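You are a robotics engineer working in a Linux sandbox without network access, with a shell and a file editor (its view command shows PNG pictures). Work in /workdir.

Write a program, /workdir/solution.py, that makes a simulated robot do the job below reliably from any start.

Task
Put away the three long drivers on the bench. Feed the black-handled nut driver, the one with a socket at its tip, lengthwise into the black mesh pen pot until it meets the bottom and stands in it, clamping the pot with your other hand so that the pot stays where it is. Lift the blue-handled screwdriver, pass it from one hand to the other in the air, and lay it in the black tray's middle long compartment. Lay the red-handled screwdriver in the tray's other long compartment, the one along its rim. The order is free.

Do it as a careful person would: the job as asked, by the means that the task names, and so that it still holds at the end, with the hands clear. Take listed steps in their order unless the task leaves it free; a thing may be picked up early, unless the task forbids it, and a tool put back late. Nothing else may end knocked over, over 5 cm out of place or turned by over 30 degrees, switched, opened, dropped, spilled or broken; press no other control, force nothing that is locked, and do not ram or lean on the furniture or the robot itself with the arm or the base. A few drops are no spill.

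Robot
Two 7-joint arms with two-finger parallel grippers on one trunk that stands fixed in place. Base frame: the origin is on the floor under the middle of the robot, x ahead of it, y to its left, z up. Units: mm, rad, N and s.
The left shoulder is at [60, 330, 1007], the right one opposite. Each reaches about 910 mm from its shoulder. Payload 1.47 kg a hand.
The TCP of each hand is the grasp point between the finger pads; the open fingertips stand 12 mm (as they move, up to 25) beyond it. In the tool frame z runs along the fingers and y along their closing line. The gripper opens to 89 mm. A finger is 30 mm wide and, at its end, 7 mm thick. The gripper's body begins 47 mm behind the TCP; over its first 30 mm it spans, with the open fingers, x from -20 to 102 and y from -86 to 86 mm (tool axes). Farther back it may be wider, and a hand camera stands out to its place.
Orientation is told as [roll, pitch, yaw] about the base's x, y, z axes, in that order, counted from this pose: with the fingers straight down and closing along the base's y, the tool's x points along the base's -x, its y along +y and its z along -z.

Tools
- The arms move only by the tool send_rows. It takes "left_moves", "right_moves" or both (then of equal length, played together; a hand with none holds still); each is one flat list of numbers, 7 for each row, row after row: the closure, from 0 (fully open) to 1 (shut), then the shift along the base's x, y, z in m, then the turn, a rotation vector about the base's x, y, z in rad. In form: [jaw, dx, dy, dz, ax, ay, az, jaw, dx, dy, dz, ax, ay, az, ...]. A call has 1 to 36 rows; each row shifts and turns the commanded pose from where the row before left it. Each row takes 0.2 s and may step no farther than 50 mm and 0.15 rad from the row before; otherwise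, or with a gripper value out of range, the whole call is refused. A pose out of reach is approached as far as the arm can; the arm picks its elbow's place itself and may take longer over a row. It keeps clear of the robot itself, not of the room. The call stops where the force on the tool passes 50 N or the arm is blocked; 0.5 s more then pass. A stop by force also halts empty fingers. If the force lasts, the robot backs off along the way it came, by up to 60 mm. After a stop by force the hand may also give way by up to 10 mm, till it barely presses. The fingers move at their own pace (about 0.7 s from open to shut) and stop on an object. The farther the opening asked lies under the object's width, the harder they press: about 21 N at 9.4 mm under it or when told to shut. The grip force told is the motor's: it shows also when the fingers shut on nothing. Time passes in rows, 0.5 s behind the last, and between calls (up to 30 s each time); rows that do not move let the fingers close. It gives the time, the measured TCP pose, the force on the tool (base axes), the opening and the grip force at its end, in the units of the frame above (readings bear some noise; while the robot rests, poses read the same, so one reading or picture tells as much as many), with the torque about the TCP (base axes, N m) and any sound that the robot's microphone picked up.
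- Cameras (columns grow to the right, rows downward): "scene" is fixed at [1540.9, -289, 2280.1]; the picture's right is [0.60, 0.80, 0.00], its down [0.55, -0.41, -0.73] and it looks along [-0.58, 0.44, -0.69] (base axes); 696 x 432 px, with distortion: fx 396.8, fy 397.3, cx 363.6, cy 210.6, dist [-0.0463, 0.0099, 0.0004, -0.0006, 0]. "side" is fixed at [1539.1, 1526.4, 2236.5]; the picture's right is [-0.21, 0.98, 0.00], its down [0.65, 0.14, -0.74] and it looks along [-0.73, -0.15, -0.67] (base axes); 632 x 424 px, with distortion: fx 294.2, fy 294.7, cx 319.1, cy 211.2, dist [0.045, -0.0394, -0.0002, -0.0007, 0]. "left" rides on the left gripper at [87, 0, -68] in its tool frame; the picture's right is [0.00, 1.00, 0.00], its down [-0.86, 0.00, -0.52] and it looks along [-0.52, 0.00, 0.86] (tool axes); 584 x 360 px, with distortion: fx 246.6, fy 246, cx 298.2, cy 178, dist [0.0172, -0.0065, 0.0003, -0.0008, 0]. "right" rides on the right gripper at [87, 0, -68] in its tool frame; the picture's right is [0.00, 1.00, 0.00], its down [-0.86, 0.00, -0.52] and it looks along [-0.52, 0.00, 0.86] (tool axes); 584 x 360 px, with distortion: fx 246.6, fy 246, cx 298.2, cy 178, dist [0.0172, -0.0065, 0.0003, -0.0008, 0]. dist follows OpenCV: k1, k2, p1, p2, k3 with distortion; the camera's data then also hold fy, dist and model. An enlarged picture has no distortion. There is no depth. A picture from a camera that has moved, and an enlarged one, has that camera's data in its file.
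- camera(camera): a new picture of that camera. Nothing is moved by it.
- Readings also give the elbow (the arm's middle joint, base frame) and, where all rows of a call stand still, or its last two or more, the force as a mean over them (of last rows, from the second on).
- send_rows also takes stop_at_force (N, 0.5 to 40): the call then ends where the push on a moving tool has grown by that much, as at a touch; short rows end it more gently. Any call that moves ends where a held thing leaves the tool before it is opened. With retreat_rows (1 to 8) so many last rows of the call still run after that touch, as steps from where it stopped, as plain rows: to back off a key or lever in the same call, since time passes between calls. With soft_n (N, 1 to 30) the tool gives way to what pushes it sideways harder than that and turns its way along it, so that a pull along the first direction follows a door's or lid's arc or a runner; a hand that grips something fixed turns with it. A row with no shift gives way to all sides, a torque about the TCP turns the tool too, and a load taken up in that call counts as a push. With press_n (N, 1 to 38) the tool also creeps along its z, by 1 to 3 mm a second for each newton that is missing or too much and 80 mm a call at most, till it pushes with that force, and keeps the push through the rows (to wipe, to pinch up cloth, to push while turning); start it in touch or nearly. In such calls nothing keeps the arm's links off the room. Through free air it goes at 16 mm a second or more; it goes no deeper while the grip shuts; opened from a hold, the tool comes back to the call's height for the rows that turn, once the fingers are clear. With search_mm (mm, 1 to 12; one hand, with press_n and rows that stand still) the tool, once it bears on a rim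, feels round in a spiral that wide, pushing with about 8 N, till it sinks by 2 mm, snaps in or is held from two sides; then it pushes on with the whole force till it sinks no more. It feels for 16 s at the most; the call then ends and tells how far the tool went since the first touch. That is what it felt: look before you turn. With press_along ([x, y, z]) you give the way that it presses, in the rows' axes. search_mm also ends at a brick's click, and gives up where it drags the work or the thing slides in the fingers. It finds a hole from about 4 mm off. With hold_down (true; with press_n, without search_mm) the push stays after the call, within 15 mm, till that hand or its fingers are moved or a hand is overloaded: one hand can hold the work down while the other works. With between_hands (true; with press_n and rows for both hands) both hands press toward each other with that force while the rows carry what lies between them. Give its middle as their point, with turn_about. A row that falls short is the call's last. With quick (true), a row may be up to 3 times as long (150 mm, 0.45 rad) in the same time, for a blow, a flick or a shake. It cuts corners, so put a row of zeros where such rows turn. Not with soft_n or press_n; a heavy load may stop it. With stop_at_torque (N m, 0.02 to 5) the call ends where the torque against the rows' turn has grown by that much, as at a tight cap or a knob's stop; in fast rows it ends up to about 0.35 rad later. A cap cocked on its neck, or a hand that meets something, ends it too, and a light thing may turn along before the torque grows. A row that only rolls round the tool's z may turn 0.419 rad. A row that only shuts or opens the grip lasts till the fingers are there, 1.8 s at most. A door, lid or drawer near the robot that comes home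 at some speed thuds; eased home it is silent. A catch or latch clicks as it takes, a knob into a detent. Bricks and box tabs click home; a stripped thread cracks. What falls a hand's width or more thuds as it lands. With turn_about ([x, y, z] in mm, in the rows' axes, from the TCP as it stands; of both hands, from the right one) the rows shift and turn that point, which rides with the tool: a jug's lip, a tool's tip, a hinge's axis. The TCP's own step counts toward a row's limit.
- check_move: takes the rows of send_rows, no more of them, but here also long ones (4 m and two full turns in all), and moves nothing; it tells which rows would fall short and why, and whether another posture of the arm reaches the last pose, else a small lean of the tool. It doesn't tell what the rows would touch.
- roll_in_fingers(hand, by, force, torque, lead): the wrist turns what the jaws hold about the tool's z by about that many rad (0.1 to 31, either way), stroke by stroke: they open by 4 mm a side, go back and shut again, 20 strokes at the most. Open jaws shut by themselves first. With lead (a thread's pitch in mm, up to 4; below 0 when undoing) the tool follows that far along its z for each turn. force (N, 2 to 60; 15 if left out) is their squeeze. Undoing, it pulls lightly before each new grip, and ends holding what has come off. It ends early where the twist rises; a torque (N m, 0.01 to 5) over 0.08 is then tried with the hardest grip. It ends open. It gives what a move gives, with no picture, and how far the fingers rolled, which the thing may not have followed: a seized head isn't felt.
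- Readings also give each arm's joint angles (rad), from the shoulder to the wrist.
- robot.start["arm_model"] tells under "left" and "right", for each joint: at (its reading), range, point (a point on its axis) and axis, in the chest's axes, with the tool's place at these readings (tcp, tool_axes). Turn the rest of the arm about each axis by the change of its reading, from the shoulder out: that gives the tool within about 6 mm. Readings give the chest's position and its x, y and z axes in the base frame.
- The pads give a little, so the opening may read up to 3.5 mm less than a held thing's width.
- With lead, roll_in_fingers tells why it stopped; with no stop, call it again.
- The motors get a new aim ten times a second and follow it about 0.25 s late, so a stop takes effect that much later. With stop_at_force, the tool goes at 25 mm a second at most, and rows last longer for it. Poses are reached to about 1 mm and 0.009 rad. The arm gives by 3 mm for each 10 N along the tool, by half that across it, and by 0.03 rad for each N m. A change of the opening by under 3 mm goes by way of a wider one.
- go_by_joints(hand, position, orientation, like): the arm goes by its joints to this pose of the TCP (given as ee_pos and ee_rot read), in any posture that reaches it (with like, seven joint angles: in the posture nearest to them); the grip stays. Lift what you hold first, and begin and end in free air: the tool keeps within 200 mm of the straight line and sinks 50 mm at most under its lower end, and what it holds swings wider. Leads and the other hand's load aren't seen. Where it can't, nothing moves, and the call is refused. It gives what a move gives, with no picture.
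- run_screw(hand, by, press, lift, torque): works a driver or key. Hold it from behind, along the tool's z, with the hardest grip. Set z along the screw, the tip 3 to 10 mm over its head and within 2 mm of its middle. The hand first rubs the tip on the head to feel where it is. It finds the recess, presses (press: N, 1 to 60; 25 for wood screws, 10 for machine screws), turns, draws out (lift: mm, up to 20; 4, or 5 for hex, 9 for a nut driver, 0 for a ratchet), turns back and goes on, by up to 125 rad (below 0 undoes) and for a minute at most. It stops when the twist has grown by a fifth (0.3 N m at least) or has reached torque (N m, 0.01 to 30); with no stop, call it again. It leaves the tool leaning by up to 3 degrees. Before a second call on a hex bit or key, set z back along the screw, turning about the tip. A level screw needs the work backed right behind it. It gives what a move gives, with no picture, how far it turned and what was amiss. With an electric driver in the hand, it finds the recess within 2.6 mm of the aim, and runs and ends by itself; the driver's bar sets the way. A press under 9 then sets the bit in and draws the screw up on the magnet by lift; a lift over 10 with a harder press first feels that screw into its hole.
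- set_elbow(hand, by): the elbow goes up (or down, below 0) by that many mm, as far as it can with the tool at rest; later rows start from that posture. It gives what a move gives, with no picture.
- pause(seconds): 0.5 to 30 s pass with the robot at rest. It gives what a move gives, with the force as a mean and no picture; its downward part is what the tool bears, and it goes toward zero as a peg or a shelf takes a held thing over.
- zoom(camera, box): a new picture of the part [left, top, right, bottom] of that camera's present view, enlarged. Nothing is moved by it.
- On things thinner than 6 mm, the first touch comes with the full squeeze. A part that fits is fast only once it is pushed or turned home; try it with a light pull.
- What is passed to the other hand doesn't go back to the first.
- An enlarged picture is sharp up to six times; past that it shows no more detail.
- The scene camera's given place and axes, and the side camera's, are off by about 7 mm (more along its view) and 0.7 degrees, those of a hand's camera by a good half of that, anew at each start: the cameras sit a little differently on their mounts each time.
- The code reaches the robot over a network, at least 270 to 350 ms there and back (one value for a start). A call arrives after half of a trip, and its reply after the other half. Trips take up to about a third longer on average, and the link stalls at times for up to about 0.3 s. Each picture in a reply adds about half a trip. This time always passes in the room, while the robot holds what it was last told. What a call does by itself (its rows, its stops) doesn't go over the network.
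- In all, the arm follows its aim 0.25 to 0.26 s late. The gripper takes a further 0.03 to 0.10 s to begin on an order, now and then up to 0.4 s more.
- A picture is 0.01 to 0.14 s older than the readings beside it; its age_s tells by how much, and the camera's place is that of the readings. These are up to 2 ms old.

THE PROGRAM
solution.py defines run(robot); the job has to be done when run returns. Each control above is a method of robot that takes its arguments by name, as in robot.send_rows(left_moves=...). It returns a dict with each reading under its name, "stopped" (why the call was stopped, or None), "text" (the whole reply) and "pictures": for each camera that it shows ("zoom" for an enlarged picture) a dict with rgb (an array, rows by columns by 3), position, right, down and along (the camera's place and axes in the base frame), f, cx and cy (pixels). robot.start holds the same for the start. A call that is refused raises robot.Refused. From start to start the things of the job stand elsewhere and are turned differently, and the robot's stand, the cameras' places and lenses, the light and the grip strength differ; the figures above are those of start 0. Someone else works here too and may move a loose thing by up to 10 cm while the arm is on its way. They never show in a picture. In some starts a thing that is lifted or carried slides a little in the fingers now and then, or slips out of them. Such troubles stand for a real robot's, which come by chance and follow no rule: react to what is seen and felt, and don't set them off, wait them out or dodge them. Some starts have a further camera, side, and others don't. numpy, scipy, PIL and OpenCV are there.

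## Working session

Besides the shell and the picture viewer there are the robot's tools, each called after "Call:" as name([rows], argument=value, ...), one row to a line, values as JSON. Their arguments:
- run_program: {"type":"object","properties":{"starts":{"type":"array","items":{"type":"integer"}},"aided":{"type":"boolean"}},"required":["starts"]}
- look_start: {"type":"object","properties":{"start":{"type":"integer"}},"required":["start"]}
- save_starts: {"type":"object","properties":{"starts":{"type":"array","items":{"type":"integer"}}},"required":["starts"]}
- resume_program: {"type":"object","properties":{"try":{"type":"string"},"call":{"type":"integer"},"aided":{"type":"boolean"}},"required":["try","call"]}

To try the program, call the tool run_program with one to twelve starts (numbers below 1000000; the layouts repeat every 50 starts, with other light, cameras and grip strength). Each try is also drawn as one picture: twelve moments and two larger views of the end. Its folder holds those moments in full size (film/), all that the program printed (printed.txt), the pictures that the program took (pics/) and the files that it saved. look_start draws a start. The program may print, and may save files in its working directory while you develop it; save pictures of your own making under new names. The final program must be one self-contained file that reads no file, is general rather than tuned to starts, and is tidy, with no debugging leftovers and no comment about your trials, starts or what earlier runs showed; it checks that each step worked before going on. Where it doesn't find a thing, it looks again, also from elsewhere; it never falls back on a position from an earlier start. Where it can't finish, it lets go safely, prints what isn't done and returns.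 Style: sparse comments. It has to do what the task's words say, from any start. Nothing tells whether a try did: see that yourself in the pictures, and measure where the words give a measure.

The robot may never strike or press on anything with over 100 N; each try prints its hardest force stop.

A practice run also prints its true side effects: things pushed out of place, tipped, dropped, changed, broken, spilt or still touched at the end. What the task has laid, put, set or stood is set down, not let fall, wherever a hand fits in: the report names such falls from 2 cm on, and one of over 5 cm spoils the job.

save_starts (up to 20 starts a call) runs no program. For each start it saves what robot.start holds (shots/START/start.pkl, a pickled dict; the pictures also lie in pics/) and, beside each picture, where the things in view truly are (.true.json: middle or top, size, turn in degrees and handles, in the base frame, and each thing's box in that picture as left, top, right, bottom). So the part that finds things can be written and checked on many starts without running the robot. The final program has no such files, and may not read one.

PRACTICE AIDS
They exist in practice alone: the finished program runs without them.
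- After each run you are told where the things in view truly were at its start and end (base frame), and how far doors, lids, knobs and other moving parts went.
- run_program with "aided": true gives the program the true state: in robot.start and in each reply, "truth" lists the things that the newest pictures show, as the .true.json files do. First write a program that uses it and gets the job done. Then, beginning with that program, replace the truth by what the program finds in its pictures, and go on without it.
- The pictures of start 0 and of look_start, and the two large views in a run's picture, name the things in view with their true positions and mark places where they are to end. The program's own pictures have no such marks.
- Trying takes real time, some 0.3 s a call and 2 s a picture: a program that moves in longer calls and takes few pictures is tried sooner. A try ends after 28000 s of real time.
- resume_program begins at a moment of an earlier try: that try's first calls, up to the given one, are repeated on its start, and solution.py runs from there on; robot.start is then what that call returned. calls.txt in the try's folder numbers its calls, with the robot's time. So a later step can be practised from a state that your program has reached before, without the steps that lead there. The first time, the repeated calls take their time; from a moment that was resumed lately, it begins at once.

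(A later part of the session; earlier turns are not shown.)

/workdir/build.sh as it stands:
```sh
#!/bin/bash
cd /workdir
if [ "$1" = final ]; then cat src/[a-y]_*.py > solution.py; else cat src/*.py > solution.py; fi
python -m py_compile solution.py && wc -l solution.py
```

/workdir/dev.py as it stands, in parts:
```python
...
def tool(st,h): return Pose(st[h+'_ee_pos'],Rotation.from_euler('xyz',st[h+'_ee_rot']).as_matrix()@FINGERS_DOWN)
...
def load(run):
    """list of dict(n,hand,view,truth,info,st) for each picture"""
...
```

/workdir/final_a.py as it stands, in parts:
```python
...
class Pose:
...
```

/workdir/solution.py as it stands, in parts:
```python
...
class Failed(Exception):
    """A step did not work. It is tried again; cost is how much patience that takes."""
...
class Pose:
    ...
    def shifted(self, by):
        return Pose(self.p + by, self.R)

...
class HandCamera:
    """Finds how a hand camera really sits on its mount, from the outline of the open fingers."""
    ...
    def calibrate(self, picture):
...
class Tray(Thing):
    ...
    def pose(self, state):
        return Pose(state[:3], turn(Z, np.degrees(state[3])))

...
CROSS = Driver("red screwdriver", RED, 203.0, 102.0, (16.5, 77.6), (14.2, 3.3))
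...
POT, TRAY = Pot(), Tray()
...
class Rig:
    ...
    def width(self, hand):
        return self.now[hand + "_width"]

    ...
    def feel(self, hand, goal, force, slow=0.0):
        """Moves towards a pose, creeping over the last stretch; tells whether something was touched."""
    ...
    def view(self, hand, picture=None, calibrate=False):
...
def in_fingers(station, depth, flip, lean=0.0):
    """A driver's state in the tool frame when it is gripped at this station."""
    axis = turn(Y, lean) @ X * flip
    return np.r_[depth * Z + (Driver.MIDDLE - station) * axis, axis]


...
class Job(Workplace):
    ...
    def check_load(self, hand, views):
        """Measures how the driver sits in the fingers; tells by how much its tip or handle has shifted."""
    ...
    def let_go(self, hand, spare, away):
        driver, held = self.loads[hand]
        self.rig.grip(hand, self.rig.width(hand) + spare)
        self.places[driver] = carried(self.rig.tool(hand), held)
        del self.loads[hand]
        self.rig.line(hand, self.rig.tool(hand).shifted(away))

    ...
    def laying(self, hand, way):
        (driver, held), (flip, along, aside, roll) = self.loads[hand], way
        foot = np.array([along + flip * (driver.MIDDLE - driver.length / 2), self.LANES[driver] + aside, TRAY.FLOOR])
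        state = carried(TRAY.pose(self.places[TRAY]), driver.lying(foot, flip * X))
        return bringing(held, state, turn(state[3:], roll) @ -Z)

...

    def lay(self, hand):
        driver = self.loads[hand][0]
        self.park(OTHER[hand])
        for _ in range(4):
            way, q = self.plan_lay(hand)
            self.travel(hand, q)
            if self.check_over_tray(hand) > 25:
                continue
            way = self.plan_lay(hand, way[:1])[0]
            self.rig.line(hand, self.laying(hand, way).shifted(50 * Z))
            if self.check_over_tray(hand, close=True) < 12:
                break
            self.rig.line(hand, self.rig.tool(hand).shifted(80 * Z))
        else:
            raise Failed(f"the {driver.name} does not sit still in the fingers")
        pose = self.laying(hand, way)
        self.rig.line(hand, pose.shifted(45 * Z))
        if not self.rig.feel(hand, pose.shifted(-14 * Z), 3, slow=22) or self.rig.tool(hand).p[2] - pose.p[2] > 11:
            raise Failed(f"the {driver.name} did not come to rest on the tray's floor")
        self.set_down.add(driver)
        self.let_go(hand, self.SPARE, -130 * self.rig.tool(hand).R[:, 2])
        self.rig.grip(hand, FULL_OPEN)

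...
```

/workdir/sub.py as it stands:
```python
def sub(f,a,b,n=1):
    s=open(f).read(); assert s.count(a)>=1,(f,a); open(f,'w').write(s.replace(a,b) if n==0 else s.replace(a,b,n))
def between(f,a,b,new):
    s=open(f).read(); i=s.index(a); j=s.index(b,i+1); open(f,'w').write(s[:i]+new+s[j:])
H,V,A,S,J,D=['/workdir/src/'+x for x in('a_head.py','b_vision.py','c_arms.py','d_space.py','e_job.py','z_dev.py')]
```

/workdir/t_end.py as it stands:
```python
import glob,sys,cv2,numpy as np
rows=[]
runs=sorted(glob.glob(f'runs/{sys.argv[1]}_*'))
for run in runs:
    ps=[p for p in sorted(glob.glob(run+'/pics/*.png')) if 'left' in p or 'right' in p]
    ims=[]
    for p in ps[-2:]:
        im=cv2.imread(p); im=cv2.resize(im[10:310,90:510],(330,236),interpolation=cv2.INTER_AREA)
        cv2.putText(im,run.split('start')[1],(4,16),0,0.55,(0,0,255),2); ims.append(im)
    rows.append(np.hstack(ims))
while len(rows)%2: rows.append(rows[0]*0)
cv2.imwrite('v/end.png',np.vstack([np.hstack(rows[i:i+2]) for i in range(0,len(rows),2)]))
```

```bash
cd /workdir && cat resume.py; cat body.txt | head -20; ls runs/029_start1054 runs/029_start1054/pics | head -30
```

```text
"""resume.py RUN N file_with_body : builds solution.py that resumes from call N of RUN and runs the body (job, robot)"""
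import sys,glob,pickle,base64,subprocess
run,n=sys.argv[1],int(sys.argv[2]); body=open(sys.argv[3]).read()
L=pickle.load(open(glob.glob(f'/workdir/runs/{run}*/log.pkl')[0],'rb'))
st=L[0][2]; info=L[min(n+1,len(L)-1)][3]
keep={k:v for k,v in st.items() if k not in('pictures','truth')}
import numpy as np
keep['pictures']={h:{k:(np.zeros((1,1,3),np.uint8) if k=='rgb' else v) for k,v in st['pictures'][h].items()} for h in('left','right')}
now={k:v for k,v in [e[2] for e in L[:n+1] if e[0]!='camera'][-1].items() if k not in('pictures','truth')}
blob=base64.b64encode(pickle.dumps((keep,now,info,st['pictures']['left']['rgb'].shape))).decode()
src=''.join(open(f).read() for f in sorted(glob.glob('/workdir/src/*.py')))
src+=f'''
import base64 as _b
def _body(job, robot):
'''+''.join('    '+l+'\n' for l in body.splitlines())+f'''
def run(robot):
    st, now, info, shape = _pk.loads(_b.b64decode("{blob}"))
    for p in st['pictures'].values(): p['rgb'] = np.zeros(shape, np.uint8)
    class R:
        start, Refused = st, robot.Refused
        def __getattr__(s, name): return getattr(robot, name)
    spy = _Spy(R()); spy.n = {n}
    job = _JOB[0] = Job(spy)
    TH = {{t.name: t for t in (*DRIVERS, POT, TRAY)}}
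    job.rig.now = now
    _LOG.extend([('pad', {{}}, now, info)] * {n})
    job.places = {{TH[k]: x for k, x in info['places'].items()}}
    job.loads = {{h: (TH[d], x) for h, (d, x) in info['loads'].items()}}
    job.rig.jaw = dict(info.get('jaw', {{h: 1.0 if now[h + '_grip_force'] > 5 else 1 - now[h + '_width'] / FULL_OPEN for h in HANDS}}))
    job.bench = info.get('bench', job.bench)
    for h in HANDS:
        job.rig.cameras[h] = HandCamera(st['pictures'][h]); job.rig.cameras[h].offset = info['offs'][h]
        job.rig.cameras[h].calibrate = lambda p: None
    try: _body(job, spy)
    except Exception as e:
        _say(_tb.format_exc()); print('EXC', repr(e)[:200])
    finally:
        open('trace.txt', 'w').write('\\n'.join(_TXT) + '\\n')
        _pk.dump(_LOG, open('log.pkl', 'wb'))
'''
open('/workdir/solution.py','w').write(src); compile(src,'s','exec'); print('ok')
job.origins[CROSS]=job.places[CROSS]; print(job.put_away(CROSS))
runs/029_start1054:
calls.txt
film
film.png
printed.txt
solution.pyls: cannot access 'runs/029_start1054/pics': No such file or directory
```

```bash
cd /workdir && python - <<'E'
from sub import *
sub(J,"""        if not self.rig.feel(hand, pose.shifted(-14 * Z), 3, slow=22) or self.rig.tool(hand).p[2] - pose.p[2] > 11:
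            raise Failed(f"the {driver.name} did not come to rest on the tray's floor")
""","""        if not (self.rig.feel(hand, pose.shifted(-14 * Z), 3, slow=22) and self.on_floor(hand, way)):
            raise Failed(f"the {driver.name} did not come to rest on the tray's floor")
""")
sub(J,"""    def lay(self, hand):
""","""    def on_floor(self, hand, way):
        \"\"\"Whether a touch was the tray's floor; an early one is only if the driver has sunk in the fingers.\"\"\"
        height = self.rig.tool(hand).p[2]
        if height > self.laying(hand, way).p[2] + 11:
            self.check_load(hand, [self.rig.view(hand)])
        return height <= self.laying(hand, way).p[2] + 11

    def lay(self, hand):
""")
E
cat > t_res1054.py <<'E'
from dev import *
import base64
d='runs/028_start1054/pics/'
def pic(n):
    j=json.load(open(d+n+'.json')); j['rgb']=cv2.imread(d+n+'.png')[...,::-1].copy(); return j
cam=HandCamera(pic('000_right')); cam.calibrate(pic('000_right'))
n2=sorted(glob.glob(d+'*right.png'))[1].split('/')[-1][:-4]; cam.calibrate(pic(n2)); print(cam.offset)
st=pickle.load(open('shots/0/start.pkl','rb'))
keep={k:st[k] for k in('arm_model',)}
src=''.join(open(f).read() for f in sorted(glob.glob('/workdir/src/[a-y]_*.py')))
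src+=f'''
def run(robot):
    import pickle, base64
    st = dict(robot.start); st.update(pickle.loads(base64.b64decode("{base64.b64encode(pickle.dumps(keep)).decode()}")))
    class R:
        start, Refused = st, robot.Refused
        def __getattr__(s, name): return getattr(robot, name)
    job = Job(R())
    job.rig.jaw['right'] = 1.0
    job.places[TRAY] = np.array([500., -320, 750, 0])
    job.loads['right'] = CROSS, in_fingers(89, 12.5, -1, 0)
    v = job.rig.view('right'); job.rig.cameras['right'].offset = np.array({cam.offset.tolist()})
    print(job.rig.tool('right').p, job.rig.width('right'), job.laying('right', (-1, 0, 0, 0)).p)
    print(job.on_floor('right', (-1, 0, 0, 0)), job.loads['right'][1].round(2), job.laying('right', (-1, 0, 0, 0)).p)
    job.let_go('right', job.SPARE, -130 * job.rig.tool('right').R[:, 2])
'''
open('solution.py','w').write(src)
E
python t_res1054.py
```

```text
[ 0.6   3.68 -1.96  3.3   1.2  -7.09]
```

Call:
resume_program(try="028_start1054", call=22)

```text
start 1054: the program ran to its end; ended at 60 s after 3 calls; force stops 0; side effects: none; picture: runs/031_start1054/film.png
truly, at the start (base frame, mm): pen pot middle [521.0, -28.0, 799.0], turned 71.0 degrees; nut driver middle [580.0, 220.0, 765.0], turned 90.0 degrees; instrument stand middle [74.0, 2170.0, 1025.0], turned 0.0 degrees; flat screwdriver middle [445.0, 360.0, 765.0], turned -155.0 degrees; tool tray top [500.0, -316.0, 754.0], turned 0.0 degrees; cross screwdriver middle [398.0, 99.0, 765.0], turned 81.0 degrees; tool tray top [500.0, -243.0, 754.0], turned 0.0 degrees; tool tray middle [500.0, -320.0, 767.0], turned 0.0 degrees
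truly, at the end (base frame, mm): pen pot middle [521.0, -28.0, 799.0], turned 71.0 degrees; nut driver middle [580.0, 220.0, 765.0], turned 90.0 degrees; instrument stand middle [74.0, 2170.0, 1025.0], turned 0.0 degrees; flat screwdriver middle [445.0, 360.0, 765.0], turned -155.0 degrees; tool tray top [500.0, -318.0, 754.0], turned 0.0 degrees; cross screwdriver middle [499.0, -249.0, 769.0], turned -180.0 degrees; tool tray top [500.0, -245.0, 754.0], turned 0.0 degrees; tool tray middle [500.0, -322.0, 767.0], turned 0.0 degrees; bolt middle [651.0, -240.0, 759.0], turned 96.0 degrees; wide capacitor middle [680.0, -290.0, 763.0], turned -10.0 degrees; bolt middle [665.0, -165.0, 759.0], turned 25.0 degrees; tall capacitor middle [658.0, -110.0, 765.0], turned -90.0 degrees; worn eraser middle [699.0, -350.0, 755.0], turned 40.0 degrees; slim capacitor middle [735.0, -140.0, 762.0], turned -50.0 degrees; spare rectifier board middle [700.0, -428.0, 770.0], turned 12.0 degrees; 10 ohm cement resistor middle [670.0, -40.0, 755.0], turned 65.0 degrees
[ 511.4 -246.7  780. ] 27.0 [ 511.84180245 -242.          778.54940371]
True [37.   0.  12.5 -1.  -0.  -0. ] [ 511.84180245 -242.          778.54940371]
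```

```bash
cd /workdir && python - <<'E'
s=open('t_res1054.py').read()
s=s.replace("    print(job.rig.tool('right').p, job","    t = job.rig.tool('right'); print(job.rig.feel('right', Pose(np.r_[t.p[:2], 766], t.R), 3, slow=22))\n    if job.rig.tool('right').p[2] < 788: job.loads['right'] = CROSS, in_fingers(89, -1.5, -1, 0)\n    print(job.rig.tool('right').p, job")
open('t_res1054.py','w').write(s)
E
python t_res1054.py
```

```text
[ 0.6   3.68 -1.96  3.3   1.2  -7.09]
```

Call:
resume_program(try="028_start1054", call=21)

```text
start 1054: the program ran to its end; ended at 59 s after 5 calls; force stops 0; side effects: none; picture: runs/032_start1054/film.png
truly, at the start (base frame, mm): pen pot middle [521.0, -28.0, 799.0], turned 71.0 degrees; nut driver middle [580.0, 220.0, 765.0], turned 90.0 degrees; instrument stand middle [74.0, 2170.0, 1025.0], turned 0.0 degrees; flat screwdriver middle [445.0, 360.0, 765.0], turned -155.0 degrees; tool tray top [500.0, -316.0, 754.0], turned 0.0 degrees; cross screwdriver middle [398.0, 99.0, 765.0], turned 81.0 degrees; tool tray top [500.0, -243.0, 754.0], turned 0.0 degrees; tool tray middle [500.0, -320.0, 767.0], turned 0.0 degrees
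truly, at the end (base frame, mm): pen pot middle [521.0, -28.0, 799.0], turned 71.0 degrees; nut driver middle [580.0, 220.0, 765.0], turned 90.0 degrees; instrument stand middle [74.0, 2170.0, 1025.0], turned 0.0 degrees; flat screwdriver middle [445.0, 360.0, 765.0], turned -155.0 degrees; tool tray top [501.0, -315.0, 754.0], turned 0.0 degrees; cross screwdriver middle [500.0, -249.0, 769.0], turned -180.0 degrees; tool tray top [501.0, -242.0, 754.0], turned 0.0 degrees; tool tray middle [501.0, -319.0, 767.0], turned 0.0 degrees; bolt middle [652.0, -239.0, 759.0], turned 95.0 degrees; wide capacitor middle [680.0, -290.0, 763.0], turned -10.0 degrees; bolt middle [665.0, -165.0, 759.0], turned 25.0 degrees; tall capacitor middle [658.0, -110.0, 765.0], turned -90.0 degrees; worn eraser middle [699.0, -350.0, 755.0], turned 40.0 degrees; slim capacitor middle [735.0, -140.0, 762.0], turned -50.0 degrees; spare rectifier board middle [700.0, -428.0, 770.0], turned 12.0 degrees; 10 ohm cement resistor middle [670.0, -40.0, 755.0], turned 65.0 degrees
truly, parts that move: green multimeter dial turns from -90 (shut) to 90 (open) degrees: -90 at the start, -90 to -90 on the way, -90 at the end
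True
[ 511.7 -247.2  797.6] 22.9 [ 511.84180245 -242.          778.54940371]
True [ 3.679e+01  0.000e+00  2.766e+01 -1.000e+00  0.000e+00 -3.000e-02] [ 510.49054655 -242.          792.62627913]
```

```bash
cd /workdir && awk 'length>120{print FILENAME": "FNR}' src/[a-y]_*.py; ./build.sh final && diff final_a.py solution.py; md5sum solution.py; python t_end.py 028
```

```text
1621 solution.py
1393a1394,1400
>     def on_floor(self, hand, way):
>         """Whether a touch was the tray's floor; an early one is only if the driver has sunk in the fingers."""
>         height = self.rig.tool(hand).p[2]
>         if height > self.laying(hand, way).p[2] + 11:
>             self.check_load(hand, [self.rig.view(hand)])
>         return height <= self.laying(hand, way).p[2] + 11
> 
1411c1418
<         if not self.rig.feel(hand, pose.shifted(-14 * Z), 3, slow=22) or self.rig.tool(hand).p[2] - pose.p[2] > 11:
---
>         if not (self.rig.feel(hand, pose.shifted(-14 * Z), 3, slow=22) and self.on_floor(hand, way)):
827ddea977156c691584d21856222328  solution.py
```

View /workdir/v/end.png

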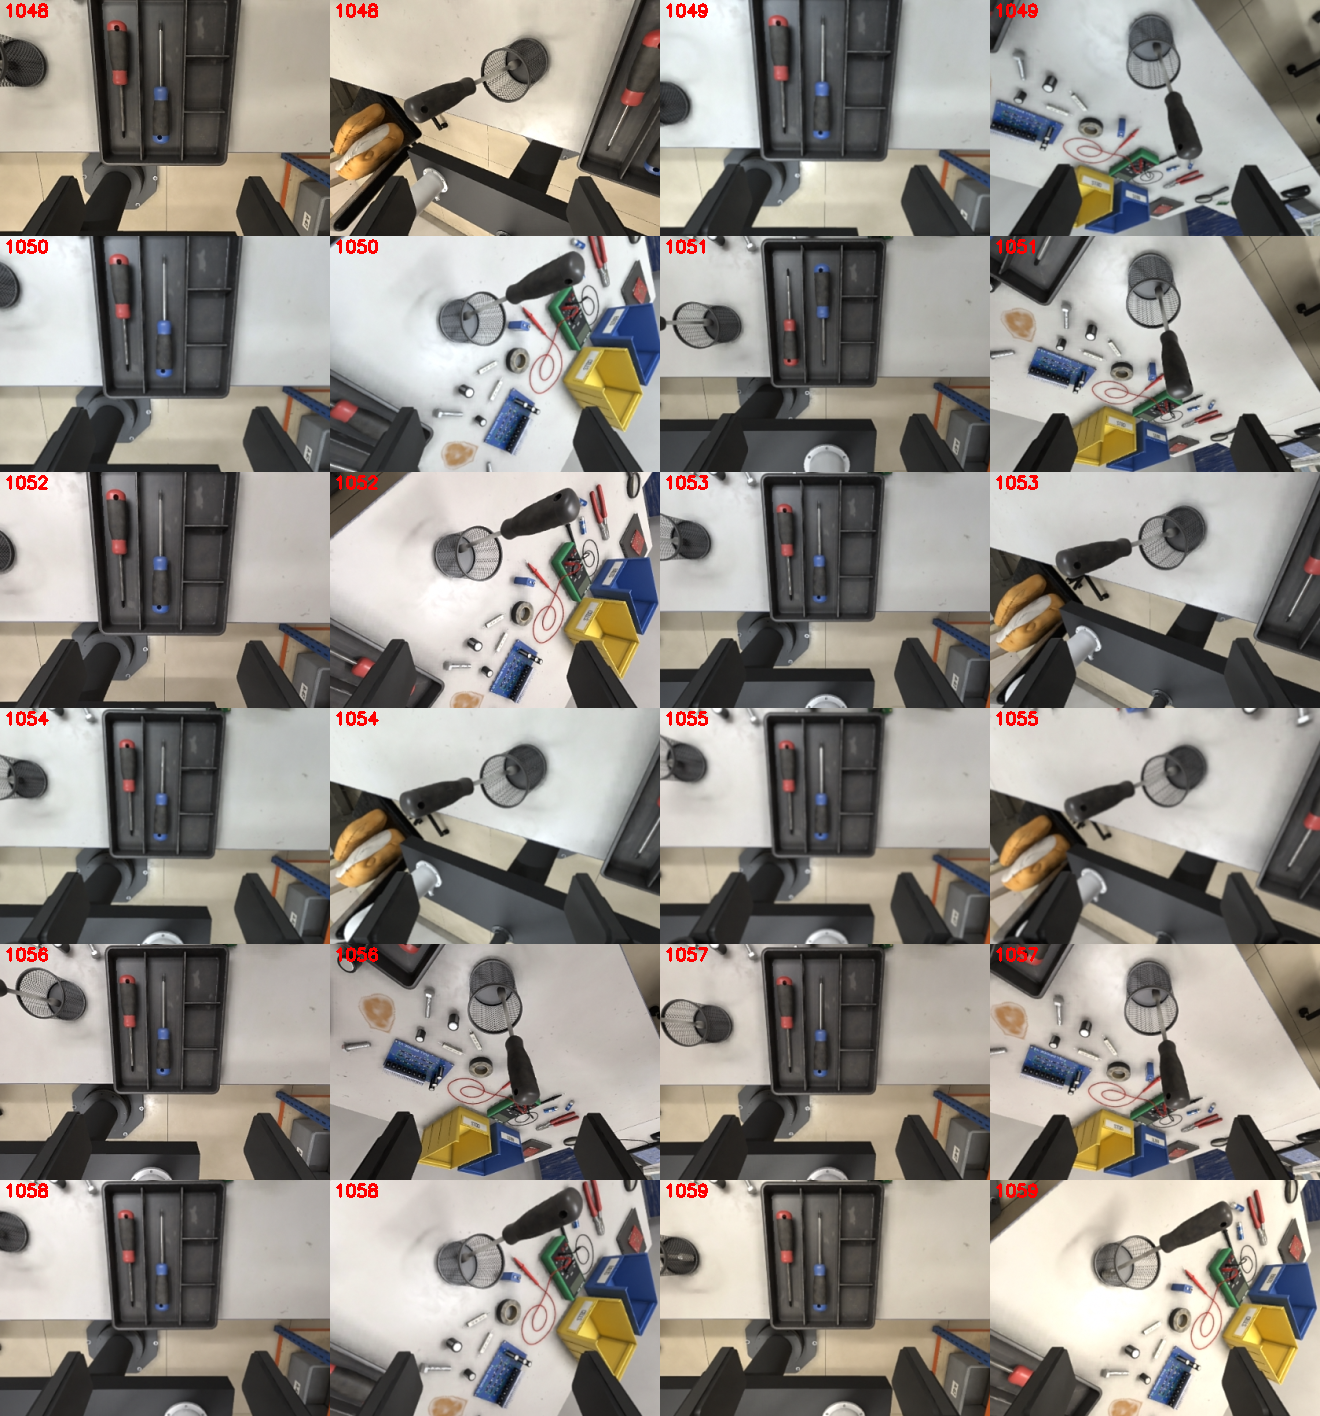

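Call:
run_program(starts=[1060,1061,1062,1063,1064,1065,1066,1067,1068,1069,1070,1071], aided=false)

```text
start 1060: the program ran to its end; ended at 359 s after 163 calls; force stops 0; side effects: none; picture: runs/033_start1060/film.png
truly, at the start (base frame, mm): pen pot middle [528.0, 16.0, 799.0], turned -104.0 degrees; nut driver middle [578.0, 289.0, 765.0], turned -78.0 degrees; instrument stand middle [74.0, 2170.0, 1025.0], turned 0.0 degrees; flat screwdriver middle [416.0, 327.0, 765.0], turned -65.0 degrees; tool tray top [500.0, -316.0, 754.0], turned 0.0 degrees; cross screwdriver middle [431.0, 61.0, 765.0], turned -99.0 degrees; tool tray top [500.0, -243.0, 754.0], turned 0.0 degrees; tool tray middle [500.0, -320.0, 767.0], turned 0.0 degrees; block battery middle [660.0, 75.0, 774.0], turned 30.0 degrees; bolt middle [650.0, -240.0, 759.0], turned 96.0 degrees; bolt middle [665.0, -165.0, 759.0], turned 25.0 degrees; tall capacitor middle [658.0, -110.0, 765.0], turned -90.0 degrees; wide capacitor middle [680.0, -290.0, 763.0], turned -10.0 degrees
truly, at the end (base frame, mm): pen pot middle [527.0, 14.0, 799.0], turned -105.0 degrees; nut driver middle [526.0, 49.0, 868.0], turned -105.0 degrees; instrument stand middle [74.0, 2170.0, 1025.0], turned 0.0 degrees; flat screwdriver middle [499.0, -314.0, 761.0], turned 1.0 degrees; tool tray top [500.0, -316.0, 754.0], turned 0.0 degrees; cross screwdriver middle [498.0, -244.0, 769.0], turned 180.0 degrees; tool tray top [500.0, -243.0, 754.0], turned 0.0 degrees; tool tray middle [500.0, -320.0, 767.0], turned 0.0 degrees; aa battery middle [661.0, 384.0, 757.0], turned 40.0 degrees; spare rectifier board middle [700.0, -428.0, 770.0], turned 12.0 degrees; sponge middle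 [710.0, -530.0, 766.0]
truly, parts that move: green multimeter dial turns from -90 (shut) to 90 (open) degrees: -90 at the start, -90 to -90 on the way, -90 at the end
Setback: the nut driver has slipped out of the left hand.
Setback: the nut driver has slipped out of the left hand.
Setback: the nut driver has slipped out of the left hand.

start 1061: the program ran to its end; ended at 327 s after 154 calls; force stops 0; side effects: none; picture: runs/033_start1061/film.png
truly, at the start (base frame, mm): pen pot middle [479.0, 29.0, 799.0], turned 65.0 degrees; nut driver middle [530.0, 220.0, 765.0], turned 90.0 degrees; instrument stand middle [24.0, 2170.0, 1025.0], turned 0.0 degrees; flat screwdriver middle [335.0, 342.0, 765.0], turned 92.0 degrees; tool tray top [450.0, -316.0, 754.0], turned 0.0 degrees; cross screwdriver middle [392.0, 0.0, 765.0], turned 91.0 degrees; tool tray top [450.0, -243.0, 754.0], turned 0.0 degrees; tool tray middle [450.0, -320.0, 767.0], turned 0.0 degrees; block battery middle [610.0, 75.0, 774.0], turned 30.0 degrees; tall capacitor middle [608.0, -110.0, 765.0], turned -90.0 degrees; bolt middle [615.0, -165.0, 759.0], turned 25.0 degrees; bolt middle [600.0, -240.0, 759.0], turned 96.0 degrees; red test prod middle [642.0, 129.0, 756.0], turned 9.0 degrees
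truly, at the end (base frame, mm): pen pot middle [479.0, 29.0, 799.0], turned 66.0 degrees; nut driver middle [472.0, 67.0, 867.0], turned -91.0 degrees; instrument stand middle [24.0, 2170.0, 1025.0], turned 0.0 degrees; flat screwdriver middle [449.0, -315.0, 761.0], turned 179.0 degrees; tool tray top [450.0, -316.0, 754.0], turned 0.0 degrees; cross screwdriver middle [451.0, -242.0, 769.0], turned -180.0 degrees; tool tray top [450.0, -243.0, 754.0], turned 0.0 degrees; tool tray middle [450.0, -320.0, 767.0], turned 0.0 degrees; aa battery middle [611.0, 384.0, 757.0], turned 40.0 degrees; sponge middle [660.0, -530.0, 766.0]; spare rectifier board middle [650.0, -428.0, 770.0], turned 12.0 degrees; worn eraser middle [649.0, -350.0, 755.0], turned 40.0 degrees; pliers middle [710.0, 447.0, 758.0], turned -8.0 degrees; aa battery middle [671.0, 356.0, 757.0], turned -20.0 degrees; wide capacitor middle [630.0, -290.0, 763.0], turned -10.0 degrees
truly, parts that move: green multimeter dial turns from -90 (shut) to 90 (open) degrees: -90 at the start, -90 to -90 on the way, -90 at the end
Setback: the nut driver has slipped out of the left hand.
Setback: the nut driver did not meet the bottom of the pen pot.

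start 1062: the program ran to its end; ended at 352 s after 168 calls; force stops 0; side effects: none; picture: runs/033_start1062/film.png
truly, at the start (base frame, mm): pen pot middle [512.0, -90.0, 799.0], turned 10.0 degrees; nut driver middle [580.0, 170.0, 765.0], turned 90.0 degrees; instrument stand middle [74.0, 2120.0, 1025.0], turned 0.0 degrees; flat screwdriver middle [465.0, 385.0, 765.0], turned -152.0 degrees; tool tray top [500.0, -366.0, 754.0], turned 0.0 degrees; cross screwdriver middle [409.0, 114.0, 765.0], turned 88.0 degrees; tool tray top [500.0, -293.0, 754.0], turned 0.0 degrees; tool tray middle [500.0, -370.0, 767.0], turned 0.0 degrees
truly, at the end (base frame, mm): pen pot middle [509.0, -89.0, 799.0], turned 12.0 degrees; nut driver middle [474.0, -87.0, 853.0], turned 7.0 degrees; instrument stand middle [74.0, 2120.0, 1025.0], turned 0.0 degrees; flat screwdriver middle [498.0, -367.0, 761.0], turned -1.0 degrees; tool tray top [501.0, -368.0, 754.0], turned 0.0 degrees; cross screwdriver middle [496.0, -295.0, 770.0], turned -177.0 degrees; tool tray top [501.0, -295.0, 754.0], turned 0.0 degrees; tool tray middle [501.0, -372.0, 767.0], turned 0.0 degrees; spare rectifier board middle [700.0, -478.0, 770.0], turned 12.0 degrees; sponge middle [710.0, -580.0, 766.0]; aa battery middle [661.0, 334.0, 757.0], turned 40.0 degrees
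truly, parts that move: green multimeter dial turns from -90 (shut) to 90 (open) degrees: -90 at the start, -90 to -90 on the way, -90 at the end
Setback: the red screwdriver has slipped out of the right hand.
Setback: the red screwdriver is not where it was.
Setback: the red screwdriver has slipped out of the right hand.
Setback: the fingers met something over the red screwdriver.

start 1063: the program ran to its end; ended at 269 s after 114 calls; force stops 0; side effects: none; picture: runs/033_start1063/film.png
truly, at the start (base frame, mm): pen pot middle [548.0, -130.0, 799.0], turned 70.0 degrees; nut driver middle [594.0, 118.0, 765.0], turned 89.0 degrees; instrument stand middle [74.0, 2120.0, 1025.0], turned 0.0 degrees; flat screwdriver middle [443.0, 226.0, 765.0], turned 17.0 degrees; tool tray top [500.0, -366.0, 754.0], turned 0.0 degrees; cross screwdriver middle [387.0, -88.0, 765.0], turned -90.0 degrees; tool tray top [500.0, -293.0, 754.0], turned 0.0 degrees; tool tray middle [500.0, -370.0, 767.0], turned 0.0 degrees; bolt middle [650.0, -290.0, 759.0], turned 96.0 degrees; bolt middle [665.0, -215.0, 759.0], turned 25.0 degrees; tall capacitor middle [658.0, -160.0, 765.0], turned -90.0 degrees; wide capacitor middle [680.0, -340.0, 763.0], turned -10.0 degrees; worn eraser middle [699.0, -400.0, 755.0], turned 40.0 degrees; 10 ohm cement resistor middle [670.0, -90.0, 755.0], turned 65.0 degrees; slim capacitor middle [735.0, -190.0, 762.0], turned -50.0 degrees
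truly, at the end (base frame, mm): pen pot middle [547.0, -129.0, 799.0], turned 70.0 degrees; nut driver middle [541.0, -90.0, 868.0], turned -93.0 degrees; instrument stand middle [74.0, 2120.0, 1025.0], turned 0.0 degrees; flat screwdriver middle [498.0, -364.0, 761.0], turned 0.0 degrees; tool tray top [500.0, -366.0, 754.0], turned 0.0 degrees; cross screwdriver middle [496.0, -292.0, 769.0], turned -179.0 degrees; tool tray top [500.0, -293.0, 754.0], turned 0.0 degrees; tool tray middle [500.0, -370.0, 767.0], turned 0.0 degrees; spare rectifier board middle [700.0, -478.0, 770.0], turned 12.0 degrees; sponge middle [710.0, -580.0, 766.0]; aa battery middle [661.0, 334.0, 757.0], turned 40.0 degrees; worn eraser middle [699.0, -400.0, 755.0], turned 40.0 degrees
truly, parts that move: green multimeter dial turns from -90 (shut) to 90 (open) degrees: -90 at the start, -90 to -90 on the way, -90 at the end

start 1064: the program ran to its end; ended at 248 s after 111 calls; force stops 0; side effects: none; picture: runs/033_start1064/film.png
truly, at the start (base frame, mm): pen pot middle [512.0, -40.0, 799.0], turned 50.0 degrees; nut driver middle [580.0, 270.0, 765.0], turned 90.0 degrees; instrument stand middle [74.0, 2220.0, 1025.0], turned 0.0 degrees; flat screwdriver middle [397.0, 361.0, 765.0], turned 80.0 degrees; tool tray top [500.0, -266.0, 754.0], turned 0.0 degrees; cross screwdriver middle [397.0, 12.0, 765.0], turned -81.0 degrees; tool tray top [500.0, -193.0, 754.0], turned 0.0 degrees; tool tray middle [500.0, -270.0, 767.0], turned 0.0 degrees
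truly, at the end (base frame, mm): pen pot middle [512.0, -40.0, 799.0], turned 50.0 degrees; nut driver middle [519.0, -1.0, 867.0], turned -119.0 degrees; instrument stand middle [74.0, 2220.0, 1025.0], turned 0.0 degrees; flat screwdriver middle [498.0, -267.0, 761.0], turned -2.0 degrees; tool tray top [500.0, -266.0, 754.0], turned 0.0 degrees; cross screwdriver middle [500.0, -193.0, 769.0], turned -179.0 degrees; tool tray top [500.0, -193.0, 754.0], turned 0.0 degrees; tool tray middle [500.0, -270.0, 767.0], turned 0.0 degrees; aa battery middle [661.0, 434.0, 757.0], turned 40.0 degrees; sponge middle [710.0, -480.0, 766.0]; spare rectifier board middle [700.0, -378.0, 770.0], turned 12.0 degrees
truly, parts that move: green multimeter dial turns from -90 (shut) to 90 (open) degrees: -90 at the start, -90 to -90 on the way, -90 at the end; top bench drawer slides from 0 (shut) to 360 (open) mm: 0 at the start, 0 to 0 on the way, 0 at the end

start 1065: the program ran to its end; ended at 238 s after 110 calls; force stops 0; side effects: none; picture: runs/033_start1065/film.png
truly, at the start (base frame, mm): pen pot middle [546.0, 66.0, 799.0], turned -62.0 degrees; nut driver middle [580.0, 270.0, 765.0], turned 90.0 degrees; instrument stand middle [74.0, 2220.0, 1025.0], turned 0.0 degrees; flat screwdriver middle [498.0, 346.0, 765.0], turned -98.0 degrees; tool tray top [500.0, -266.0, 754.0], turned 0.0 degrees; cross screwdriver middle [392.0, 168.0, 765.0], turned -85.0 degrees; tool tray top [500.0, -193.0, 754.0], turned 0.0 degrees; tool tray middle [500.0, -270.0, 767.0], turned 0.0 degrees
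truly, at the end (base frame, mm): pen pot middle [546.0, 66.0, 799.0], turned -62.0 degrees; nut driver middle [540.0, 104.0, 868.0], turned -82.0 degrees; instrument stand middle [74.0, 2220.0, 1025.0], turned 0.0 degrees; flat screwdriver middle [500.0, -265.0, 761.0], turned 0.0 degrees; tool tray top [500.0, -266.0, 754.0], turned 0.0 degrees; cross screwdriver middle [500.0, -193.0, 769.0], turned -180.0 degrees; tool tray top [500.0, -193.0, 754.0], turned 0.0 degrees; tool tray middle [500.0, -270.0, 767.0], turned 0.0 degrees; aa battery middle [661.0, 434.0, 757.0], turned 40.0 degrees; sponge middle [710.0, -480.0, 766.0]; spare rectifier board middle [700.0, -378.0, 770.0], turned 12.0 degrees
truly, parts that move: green multimeter dial turns from -90 (shut) to 90 (open) degrees: -90 at the start, -90 to -90 on the way, -90 at the end

start 1066: the program ran to its end; ended at 236 s after 110 calls; force stops 0; side effects: none; picture: runs/033_start1066/film.png
truly, at the start (base frame, mm): pen pot middle [543.0, -23.0, 799.0], turned -84.0 degrees; nut driver middle [580.0, 270.0, 765.0], turned 90.0 degrees; instrument stand middle [74.0, 2220.0, 1025.0], turned 0.0 degrees; flat screwdriver middle [493.0, 499.0, 765.0], turned 26.0 degrees; tool tray top [500.0, -266.0, 754.0], turned 0.0 degrees; cross screwdriver middle [407.0, 61.0, 765.0], turned 79.0 degrees; tool tray top [500.0, -193.0, 754.0], turned 0.0 degrees; tool tray middle [500.0, -270.0, 767.0], turned 0.0 degrees
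truly, at the end (base frame, mm): pen pot middle [543.0, -23.0, 799.0], turned -83.0 degrees; nut driver middle [538.0, 18.0, 867.0], turned -81.0 degrees; instrument stand middle [74.0, 2220.0, 1025.0], turned 0.0 degrees; flat screwdriver middle [500.0, -264.0, 761.0], turned -1.0 degrees; tool tray top [500.0, -265.0, 754.0], turned 0.0 degrees; cross screwdriver middle [500.0, -191.0, 769.0], turned -179.0 degrees; tool tray top [500.0, -192.0, 754.0], turned 0.0 degrees; tool tray middle [500.0, -269.0, 767.0], turned 0.0 degrees; aa battery middle [661.0, 434.0, 757.0], turned 40.0 degrees; sponge middle [710.0, -480.0, 766.0]; spare rectifier board middle [700.0, -378.0, 770.0], turned 12.0 degrees
truly, parts that move: green multimeter dial turns from -90 (shut) to 90 (open) degrees: -90 at the start, -90 to -90 on the way, -90 at the end

start 1067: the program ran to its end; ended at 247 s after 112 calls; force stops 0; side effects: none; picture: runs/033_start1067/film.png
truly, at the start (base frame, mm): pen pot middle [425.0, -123.0, 799.0], turned 79.0 degrees; nut driver middle [580.0, 190.0, 765.0], turned -80.0 degrees; instrument stand middle [74.0, 2120.0, 1025.0], turned 0.0 degrees; flat screwdriver middle [511.0, 116.0, 765.0], turned 90.0 degrees; tool tray top [500.0, -366.0, 754.0], turned 0.0 degrees; cross screwdriver middle [408.0, 38.0, 765.0], turned 71.0 degrees; tool tray top [500.0, -293.0, 754.0], turned 0.0 degrees; tool tray middle [500.0, -370.0, 767.0], turned 0.0 degrees; block battery middle [660.0, 25.0, 774.0], turned 30.0 degrees; bolt middle [650.0, -290.0, 759.0], turned 96.0 degrees; bolt middle [665.0, -215.0, 759.0], turned 25.0 degrees; tall capacitor middle [658.0, -160.0, 765.0], turned -90.0 degrees; 10 ohm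 cement resistor middle [670.0, -90.0, 755.0], turned 65.0 degrees; wide capacitor middle [680.0, -340.0, 763.0], turned -10.0 degrees; red test prod middle [692.0, 79.0, 756.0], turned 9.0 degrees
truly, at the end (base frame, mm): pen pot middle [423.0, -123.0, 799.0], turned 79.0 degrees; nut driver middle [431.0, -85.0, 868.0], turned -103.0 degrees; instrument stand middle [74.0, 2120.0, 1025.0], turned 0.0 degrees; flat screwdriver middle [499.0, -367.0, 761.0], turned -1.0 degrees; tool tray top [500.0, -366.0, 754.0], turned 0.0 degrees; cross screwdriver middle [497.0, -292.0, 769.0], turned -180.0 degrees; tool tray top [500.0, -293.0, 754.0], turned 0.0 degrees; tool tray middle [500.0, -370.0, 767.0], turned 0.0 degrees; spare rectifier board middle [700.0, -478.0, 770.0], turned 12.0 degrees; sponge middle [710.0, -580.0, 766.0]; aa battery middle [661.0, 334.0, 757.0], turned 40.0 degrees; worn eraser middle [699.0, -400.0, 755.0], turned 40.0 degrees
truly, parts that move: green multimeter dial turns from -90 (shut) to 90 (open) degrees: -90 at the start, -90 to -90 on the way, -90 at the end

start 1068: the program ran to its end; ended at 367 s after 171 calls; force stops 0; side effects: none; picture: runs/033_start1068/film.png
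truly, at the start (base frame, mm): pen pot middle [505.0, -151.0, 799.0], turned 89.0 degrees; nut driver middle [530.0, 170.0, 765.0], turned 90.0 degrees; instrument stand middle [24.0, 2120.0, 1025.0], turned 0.0 degrees; flat screwdriver middle [449.0, 83.0, 765.0], turned -93.0 degrees; tool tray top [450.0, -366.0, 754.0], turned 0.0 degrees; cross screwdriver middle [380.0, 50.0, 765.0], turned 90.0 degrees; tool tray top [450.0, -293.0, 754.0], turned 0.0 degrees; tool tray middle [450.0, -370.0, 767.0], turned 0.0 degrees; block battery middle [610.0, 25.0, 774.0], turned 30.0 degrees; red test prod middle [642.0, 79.0, 756.0], turned 9.0 degrees
truly, at the end (base frame, mm): pen pot middle [505.0, -151.0, 799.0], turned 89.0 degrees; nut driver middle [506.0, -111.0, 868.0], turned -92.0 degrees; instrument stand middle [24.0, 2120.0, 1025.0], turned 0.0 degrees; flat screwdriver middle [447.0, -360.0, 769.0], turned 178.0 degrees; tool tray top [449.0, -366.0, 754.0], turned 0.0 degrees; cross screwdriver middle [451.0, -293.0, 769.0], turned 180.0 degrees; tool tray top [449.0, -293.0, 754.0], turned 0.0 degrees; tool tray middle [449.0, -370.0, 767.0], turned 0.0 degrees; spare rectifier board middle [650.0, -478.0, 770.0], turned 12.0 degrees; sponge middle [660.0, -580.0, 766.0]; worn eraser middle [649.0, -400.0, 755.0], turned 40.0 degrees; aa battery middle [611.0, 334.0, 757.0], turned 40.0 degrees; wide capacitor middle [630.0, -340.0, 763.0], turned -10.0 degrees; bolt middle [600.0, -290.0, 759.0], turned 96.0 degrees
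truly, parts that move: green multimeter dial turns from -90 (shut) to 90 (open) degrees: -90 at the start, -90 to -90 on the way, -90 at the end; top bench drawer slides from 0 (shut) to 360 (open) mm: 0 at the start, 0 to 0 on the way, 0 at the end
Setback: the blue screwdriver has slipped out of the left hand.
Setback: the blue screwdriver has slipped out of the left hand.
Setback: the blue screwdriver has slipped out of the right hand.
Setback: the blue screwdriver has slipped out of the right hand.

start 1069: the program ran to its end; ended at 236 s after 111 calls; force stops 0; side effects: none; picture: runs/033_start1069/film.png
truly, at the start (base frame, mm): pen pot middle [596.0, -5.0, 799.0], turned -143.0 degrees; nut driver middle [594.0, 215.0, 765.0], turned 66.0 degrees; instrument stand middle [124.0, 2170.0, 1025.0], turned 0.0 degrees; flat screwdriver middle [544.0, 394.0, 765.0], turned -5.0 degrees; tool tray top [550.0, -316.0, 754.0], turned 0.0 degrees; cross screwdriver middle [457.0, 134.0, 765.0], turned -78.0 degrees; tool tray top [550.0, -243.0, 754.0], turned 0.0 degrees; tool tray middle [550.0, -320.0, 767.0], turned 0.0 degrees
truly, at the end (base frame, mm): pen pot middle [594.0, -4.0, 799.0], turned -142.0 degrees; nut driver middle [589.0, 36.0, 867.0], turned -80.0 degrees; instrument stand middle [124.0, 2170.0, 1025.0], turned 0.0 degrees; flat screwdriver middle [549.0, -315.0, 761.0], turned -1.0 degrees; tool tray top [550.0, -316.0, 754.0], turned 0.0 degrees; cross screwdriver middle [550.0, -243.0, 769.0], turned -180.0 degrees; tool tray top [550.0, -243.0, 754.0], turned 0.0 degrees; tool tray middle [550.0, -320.0, 767.0], turned 0.0 degrees
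truly, parts that move: green multimeter dial turns from -90 (shut) to 90 (open) degrees: -90 at the start, -90 to -90 on the way, -90 at the end

start 1070: the program ran to its end; ended at 235 s after 110 calls; force stops 0; side effects: none; picture: runs/033_start1070/film.png
truly, at the start (base frame, mm): pen pot middle [527.0, -116.0, 799.0], turned 78.0 degrees; nut driver middle [580.0, 170.0, 765.0], turned 90.0 degrees; instrument stand middle [74.0, 2120.0, 1025.0], turned 0.0 degrees; flat screwdriver middle [507.0, 379.0, 765.0], turned 7.0 degrees; tool tray top [500.0, -366.0, 754.0], turned 0.0 degrees; cross screwdriver middle [417.0, 98.0, 765.0], turned -107.0 degrees; tool tray top [500.0, -293.0, 754.0], turned 0.0 degrees; tool tray middle [500.0, -370.0, 767.0], turned 0.0 degrees
truly, at the end (base frame, mm): pen pot middle [527.0, -116.0, 799.0], turned 77.0 degrees; nut driver middle [526.0, -78.0, 868.0], turned -92.0 degrees; instrument stand middle [74.0, 2120.0, 1025.0], turned 0.0 degrees; flat screwdriver middle [500.0, -361.0, 761.0], turned 1.0 degrees; tool tray top [500.0, -366.0, 754.0], turned 0.0 degrees; cross screwdriver middle [500.0, -292.0, 769.0], turned -180.0 degrees; tool tray top [500.0, -293.0, 754.0], turned 0.0 degrees; tool tray middle [500.0, -370.0, 767.0], turned 0.0 degrees; spare rectifier board middle [700.0, -478.0, 770.0], turned 12.0 degrees; sponge middle [710.0, -580.0, 766.0]; aa battery middle [661.0, 334.0, 757.0], turned 40.0 degrees
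truly, parts that move: green multimeter dial turns from -90 (shut) to 90 (open) degrees: -90 at the start, -90 to -90 on the way, -90 at the end

start 1071: the program ran to its end; ended at 230 s after 110 calls; force stops 0; side effects: none; picture: runs/033_start1071/film.png
truly, at the start (base frame, mm): pen pot middle [628.0, -81.0, 799.0], turned 70.0 degrees; nut driver middle [630.0, 170.0, 765.0], turned 90.0 degrees; instrument stand middle [124.0, 2120.0, 1025.0], turned 0.0 degrees; flat screwdriver middle [568.0, 272.0, 765.0], turned -88.0 degrees; tool tray top [550.0, -366.0, 754.0], turned 0.0 degrees; cross screwdriver middle [504.0, 65.0, 765.0], turned 85.0 degrees; tool tray top [550.0, -293.0, 754.0], turned 0.0 degrees; tool tray middle [550.0, -370.0, 767.0], turned 0.0 degrees; bolt middle [700.0, -290.0, 759.0], turned 96.0 degrees
truly, at the end (base frame, mm): pen pot middle [628.0, -81.0, 799.0], turned 70.0 degrees; nut driver middle [622.0, -42.0, 867.0], turned -91.0 degrees; instrument stand middle [124.0, 2120.0, 1025.0], turned 0.0 degrees; flat screwdriver middle [549.0, -367.0, 761.0], turned 0.0 degrees; tool tray top [550.0, -366.0, 754.0], turned 0.0 degrees; cross screwdriver middle [547.0, -293.0, 769.0], turned -180.0 degrees; tool tray top [550.0, -293.0, 754.0], turned 0.0 degrees; tool tray middle [550.0, -370.0, 767.0], turned 0.0 degrees
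truly, parts that move: green multimeter dial turns from -90 (shut) to 90 (open) degrees: -90 at the start, -90 to -90 on the way, -90 at the end
```

```bash
cd /workdir && python t_end.py 033 && tail -48 runs/033_start1062/calls.txt | tr '\n' ';'
```

```text
121 246.0 s send_rows;122 248.2 s send_rows;123 249.9 s send_rows;124 251.5 s go_by_joints;125 251.8 s camera;126 254.7 s go_by_joints;127 258.5 s go_by_joints;128 260.4 s send_rows;129 260.8 s camera;130 263.4 s send_rows;131 263.7 s camera;132 267.5 s send_rows;133 269.8 s send_rows;134 271.9 s send_rows;135 274.3 s send_rows;136 274.6 s camera;137 277.2 s send_rows;138 280.6 s go_by_joints;139 280.9 s camera;140 283.5 s send_rows;141 283.8 s camera;142 287.6 s send_rows;143 289.4 s send_rows;144 291.3 s go_by_joints;145 293.2 s go_by_joints;146 293.6 s camera;147 297.2 s send_rows;148 297.5 s camera;149 299.4 s send_rows;150 306.3 s send_rows;151 310.2 s send_rows;152 312.0 s send_rows;153 315.4 s send_rows;154 317.2 s send_rows;155 320.1 s send_rows;156 323.0 s go_by_joints;157 324.6 s send_rows;158 331.5 s go_by_joints;159 331.8 s camera;160 334.0 s send_rows;161 338.2 s go_by_joints;162 338.5 s camera;163 340.3 s send_rows;164 340.7 s camera;165 342.5 s send_rows;166 346.6 s go_by_joints;167 347.0 s camera;168 351.7 s go_by_joints;
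```

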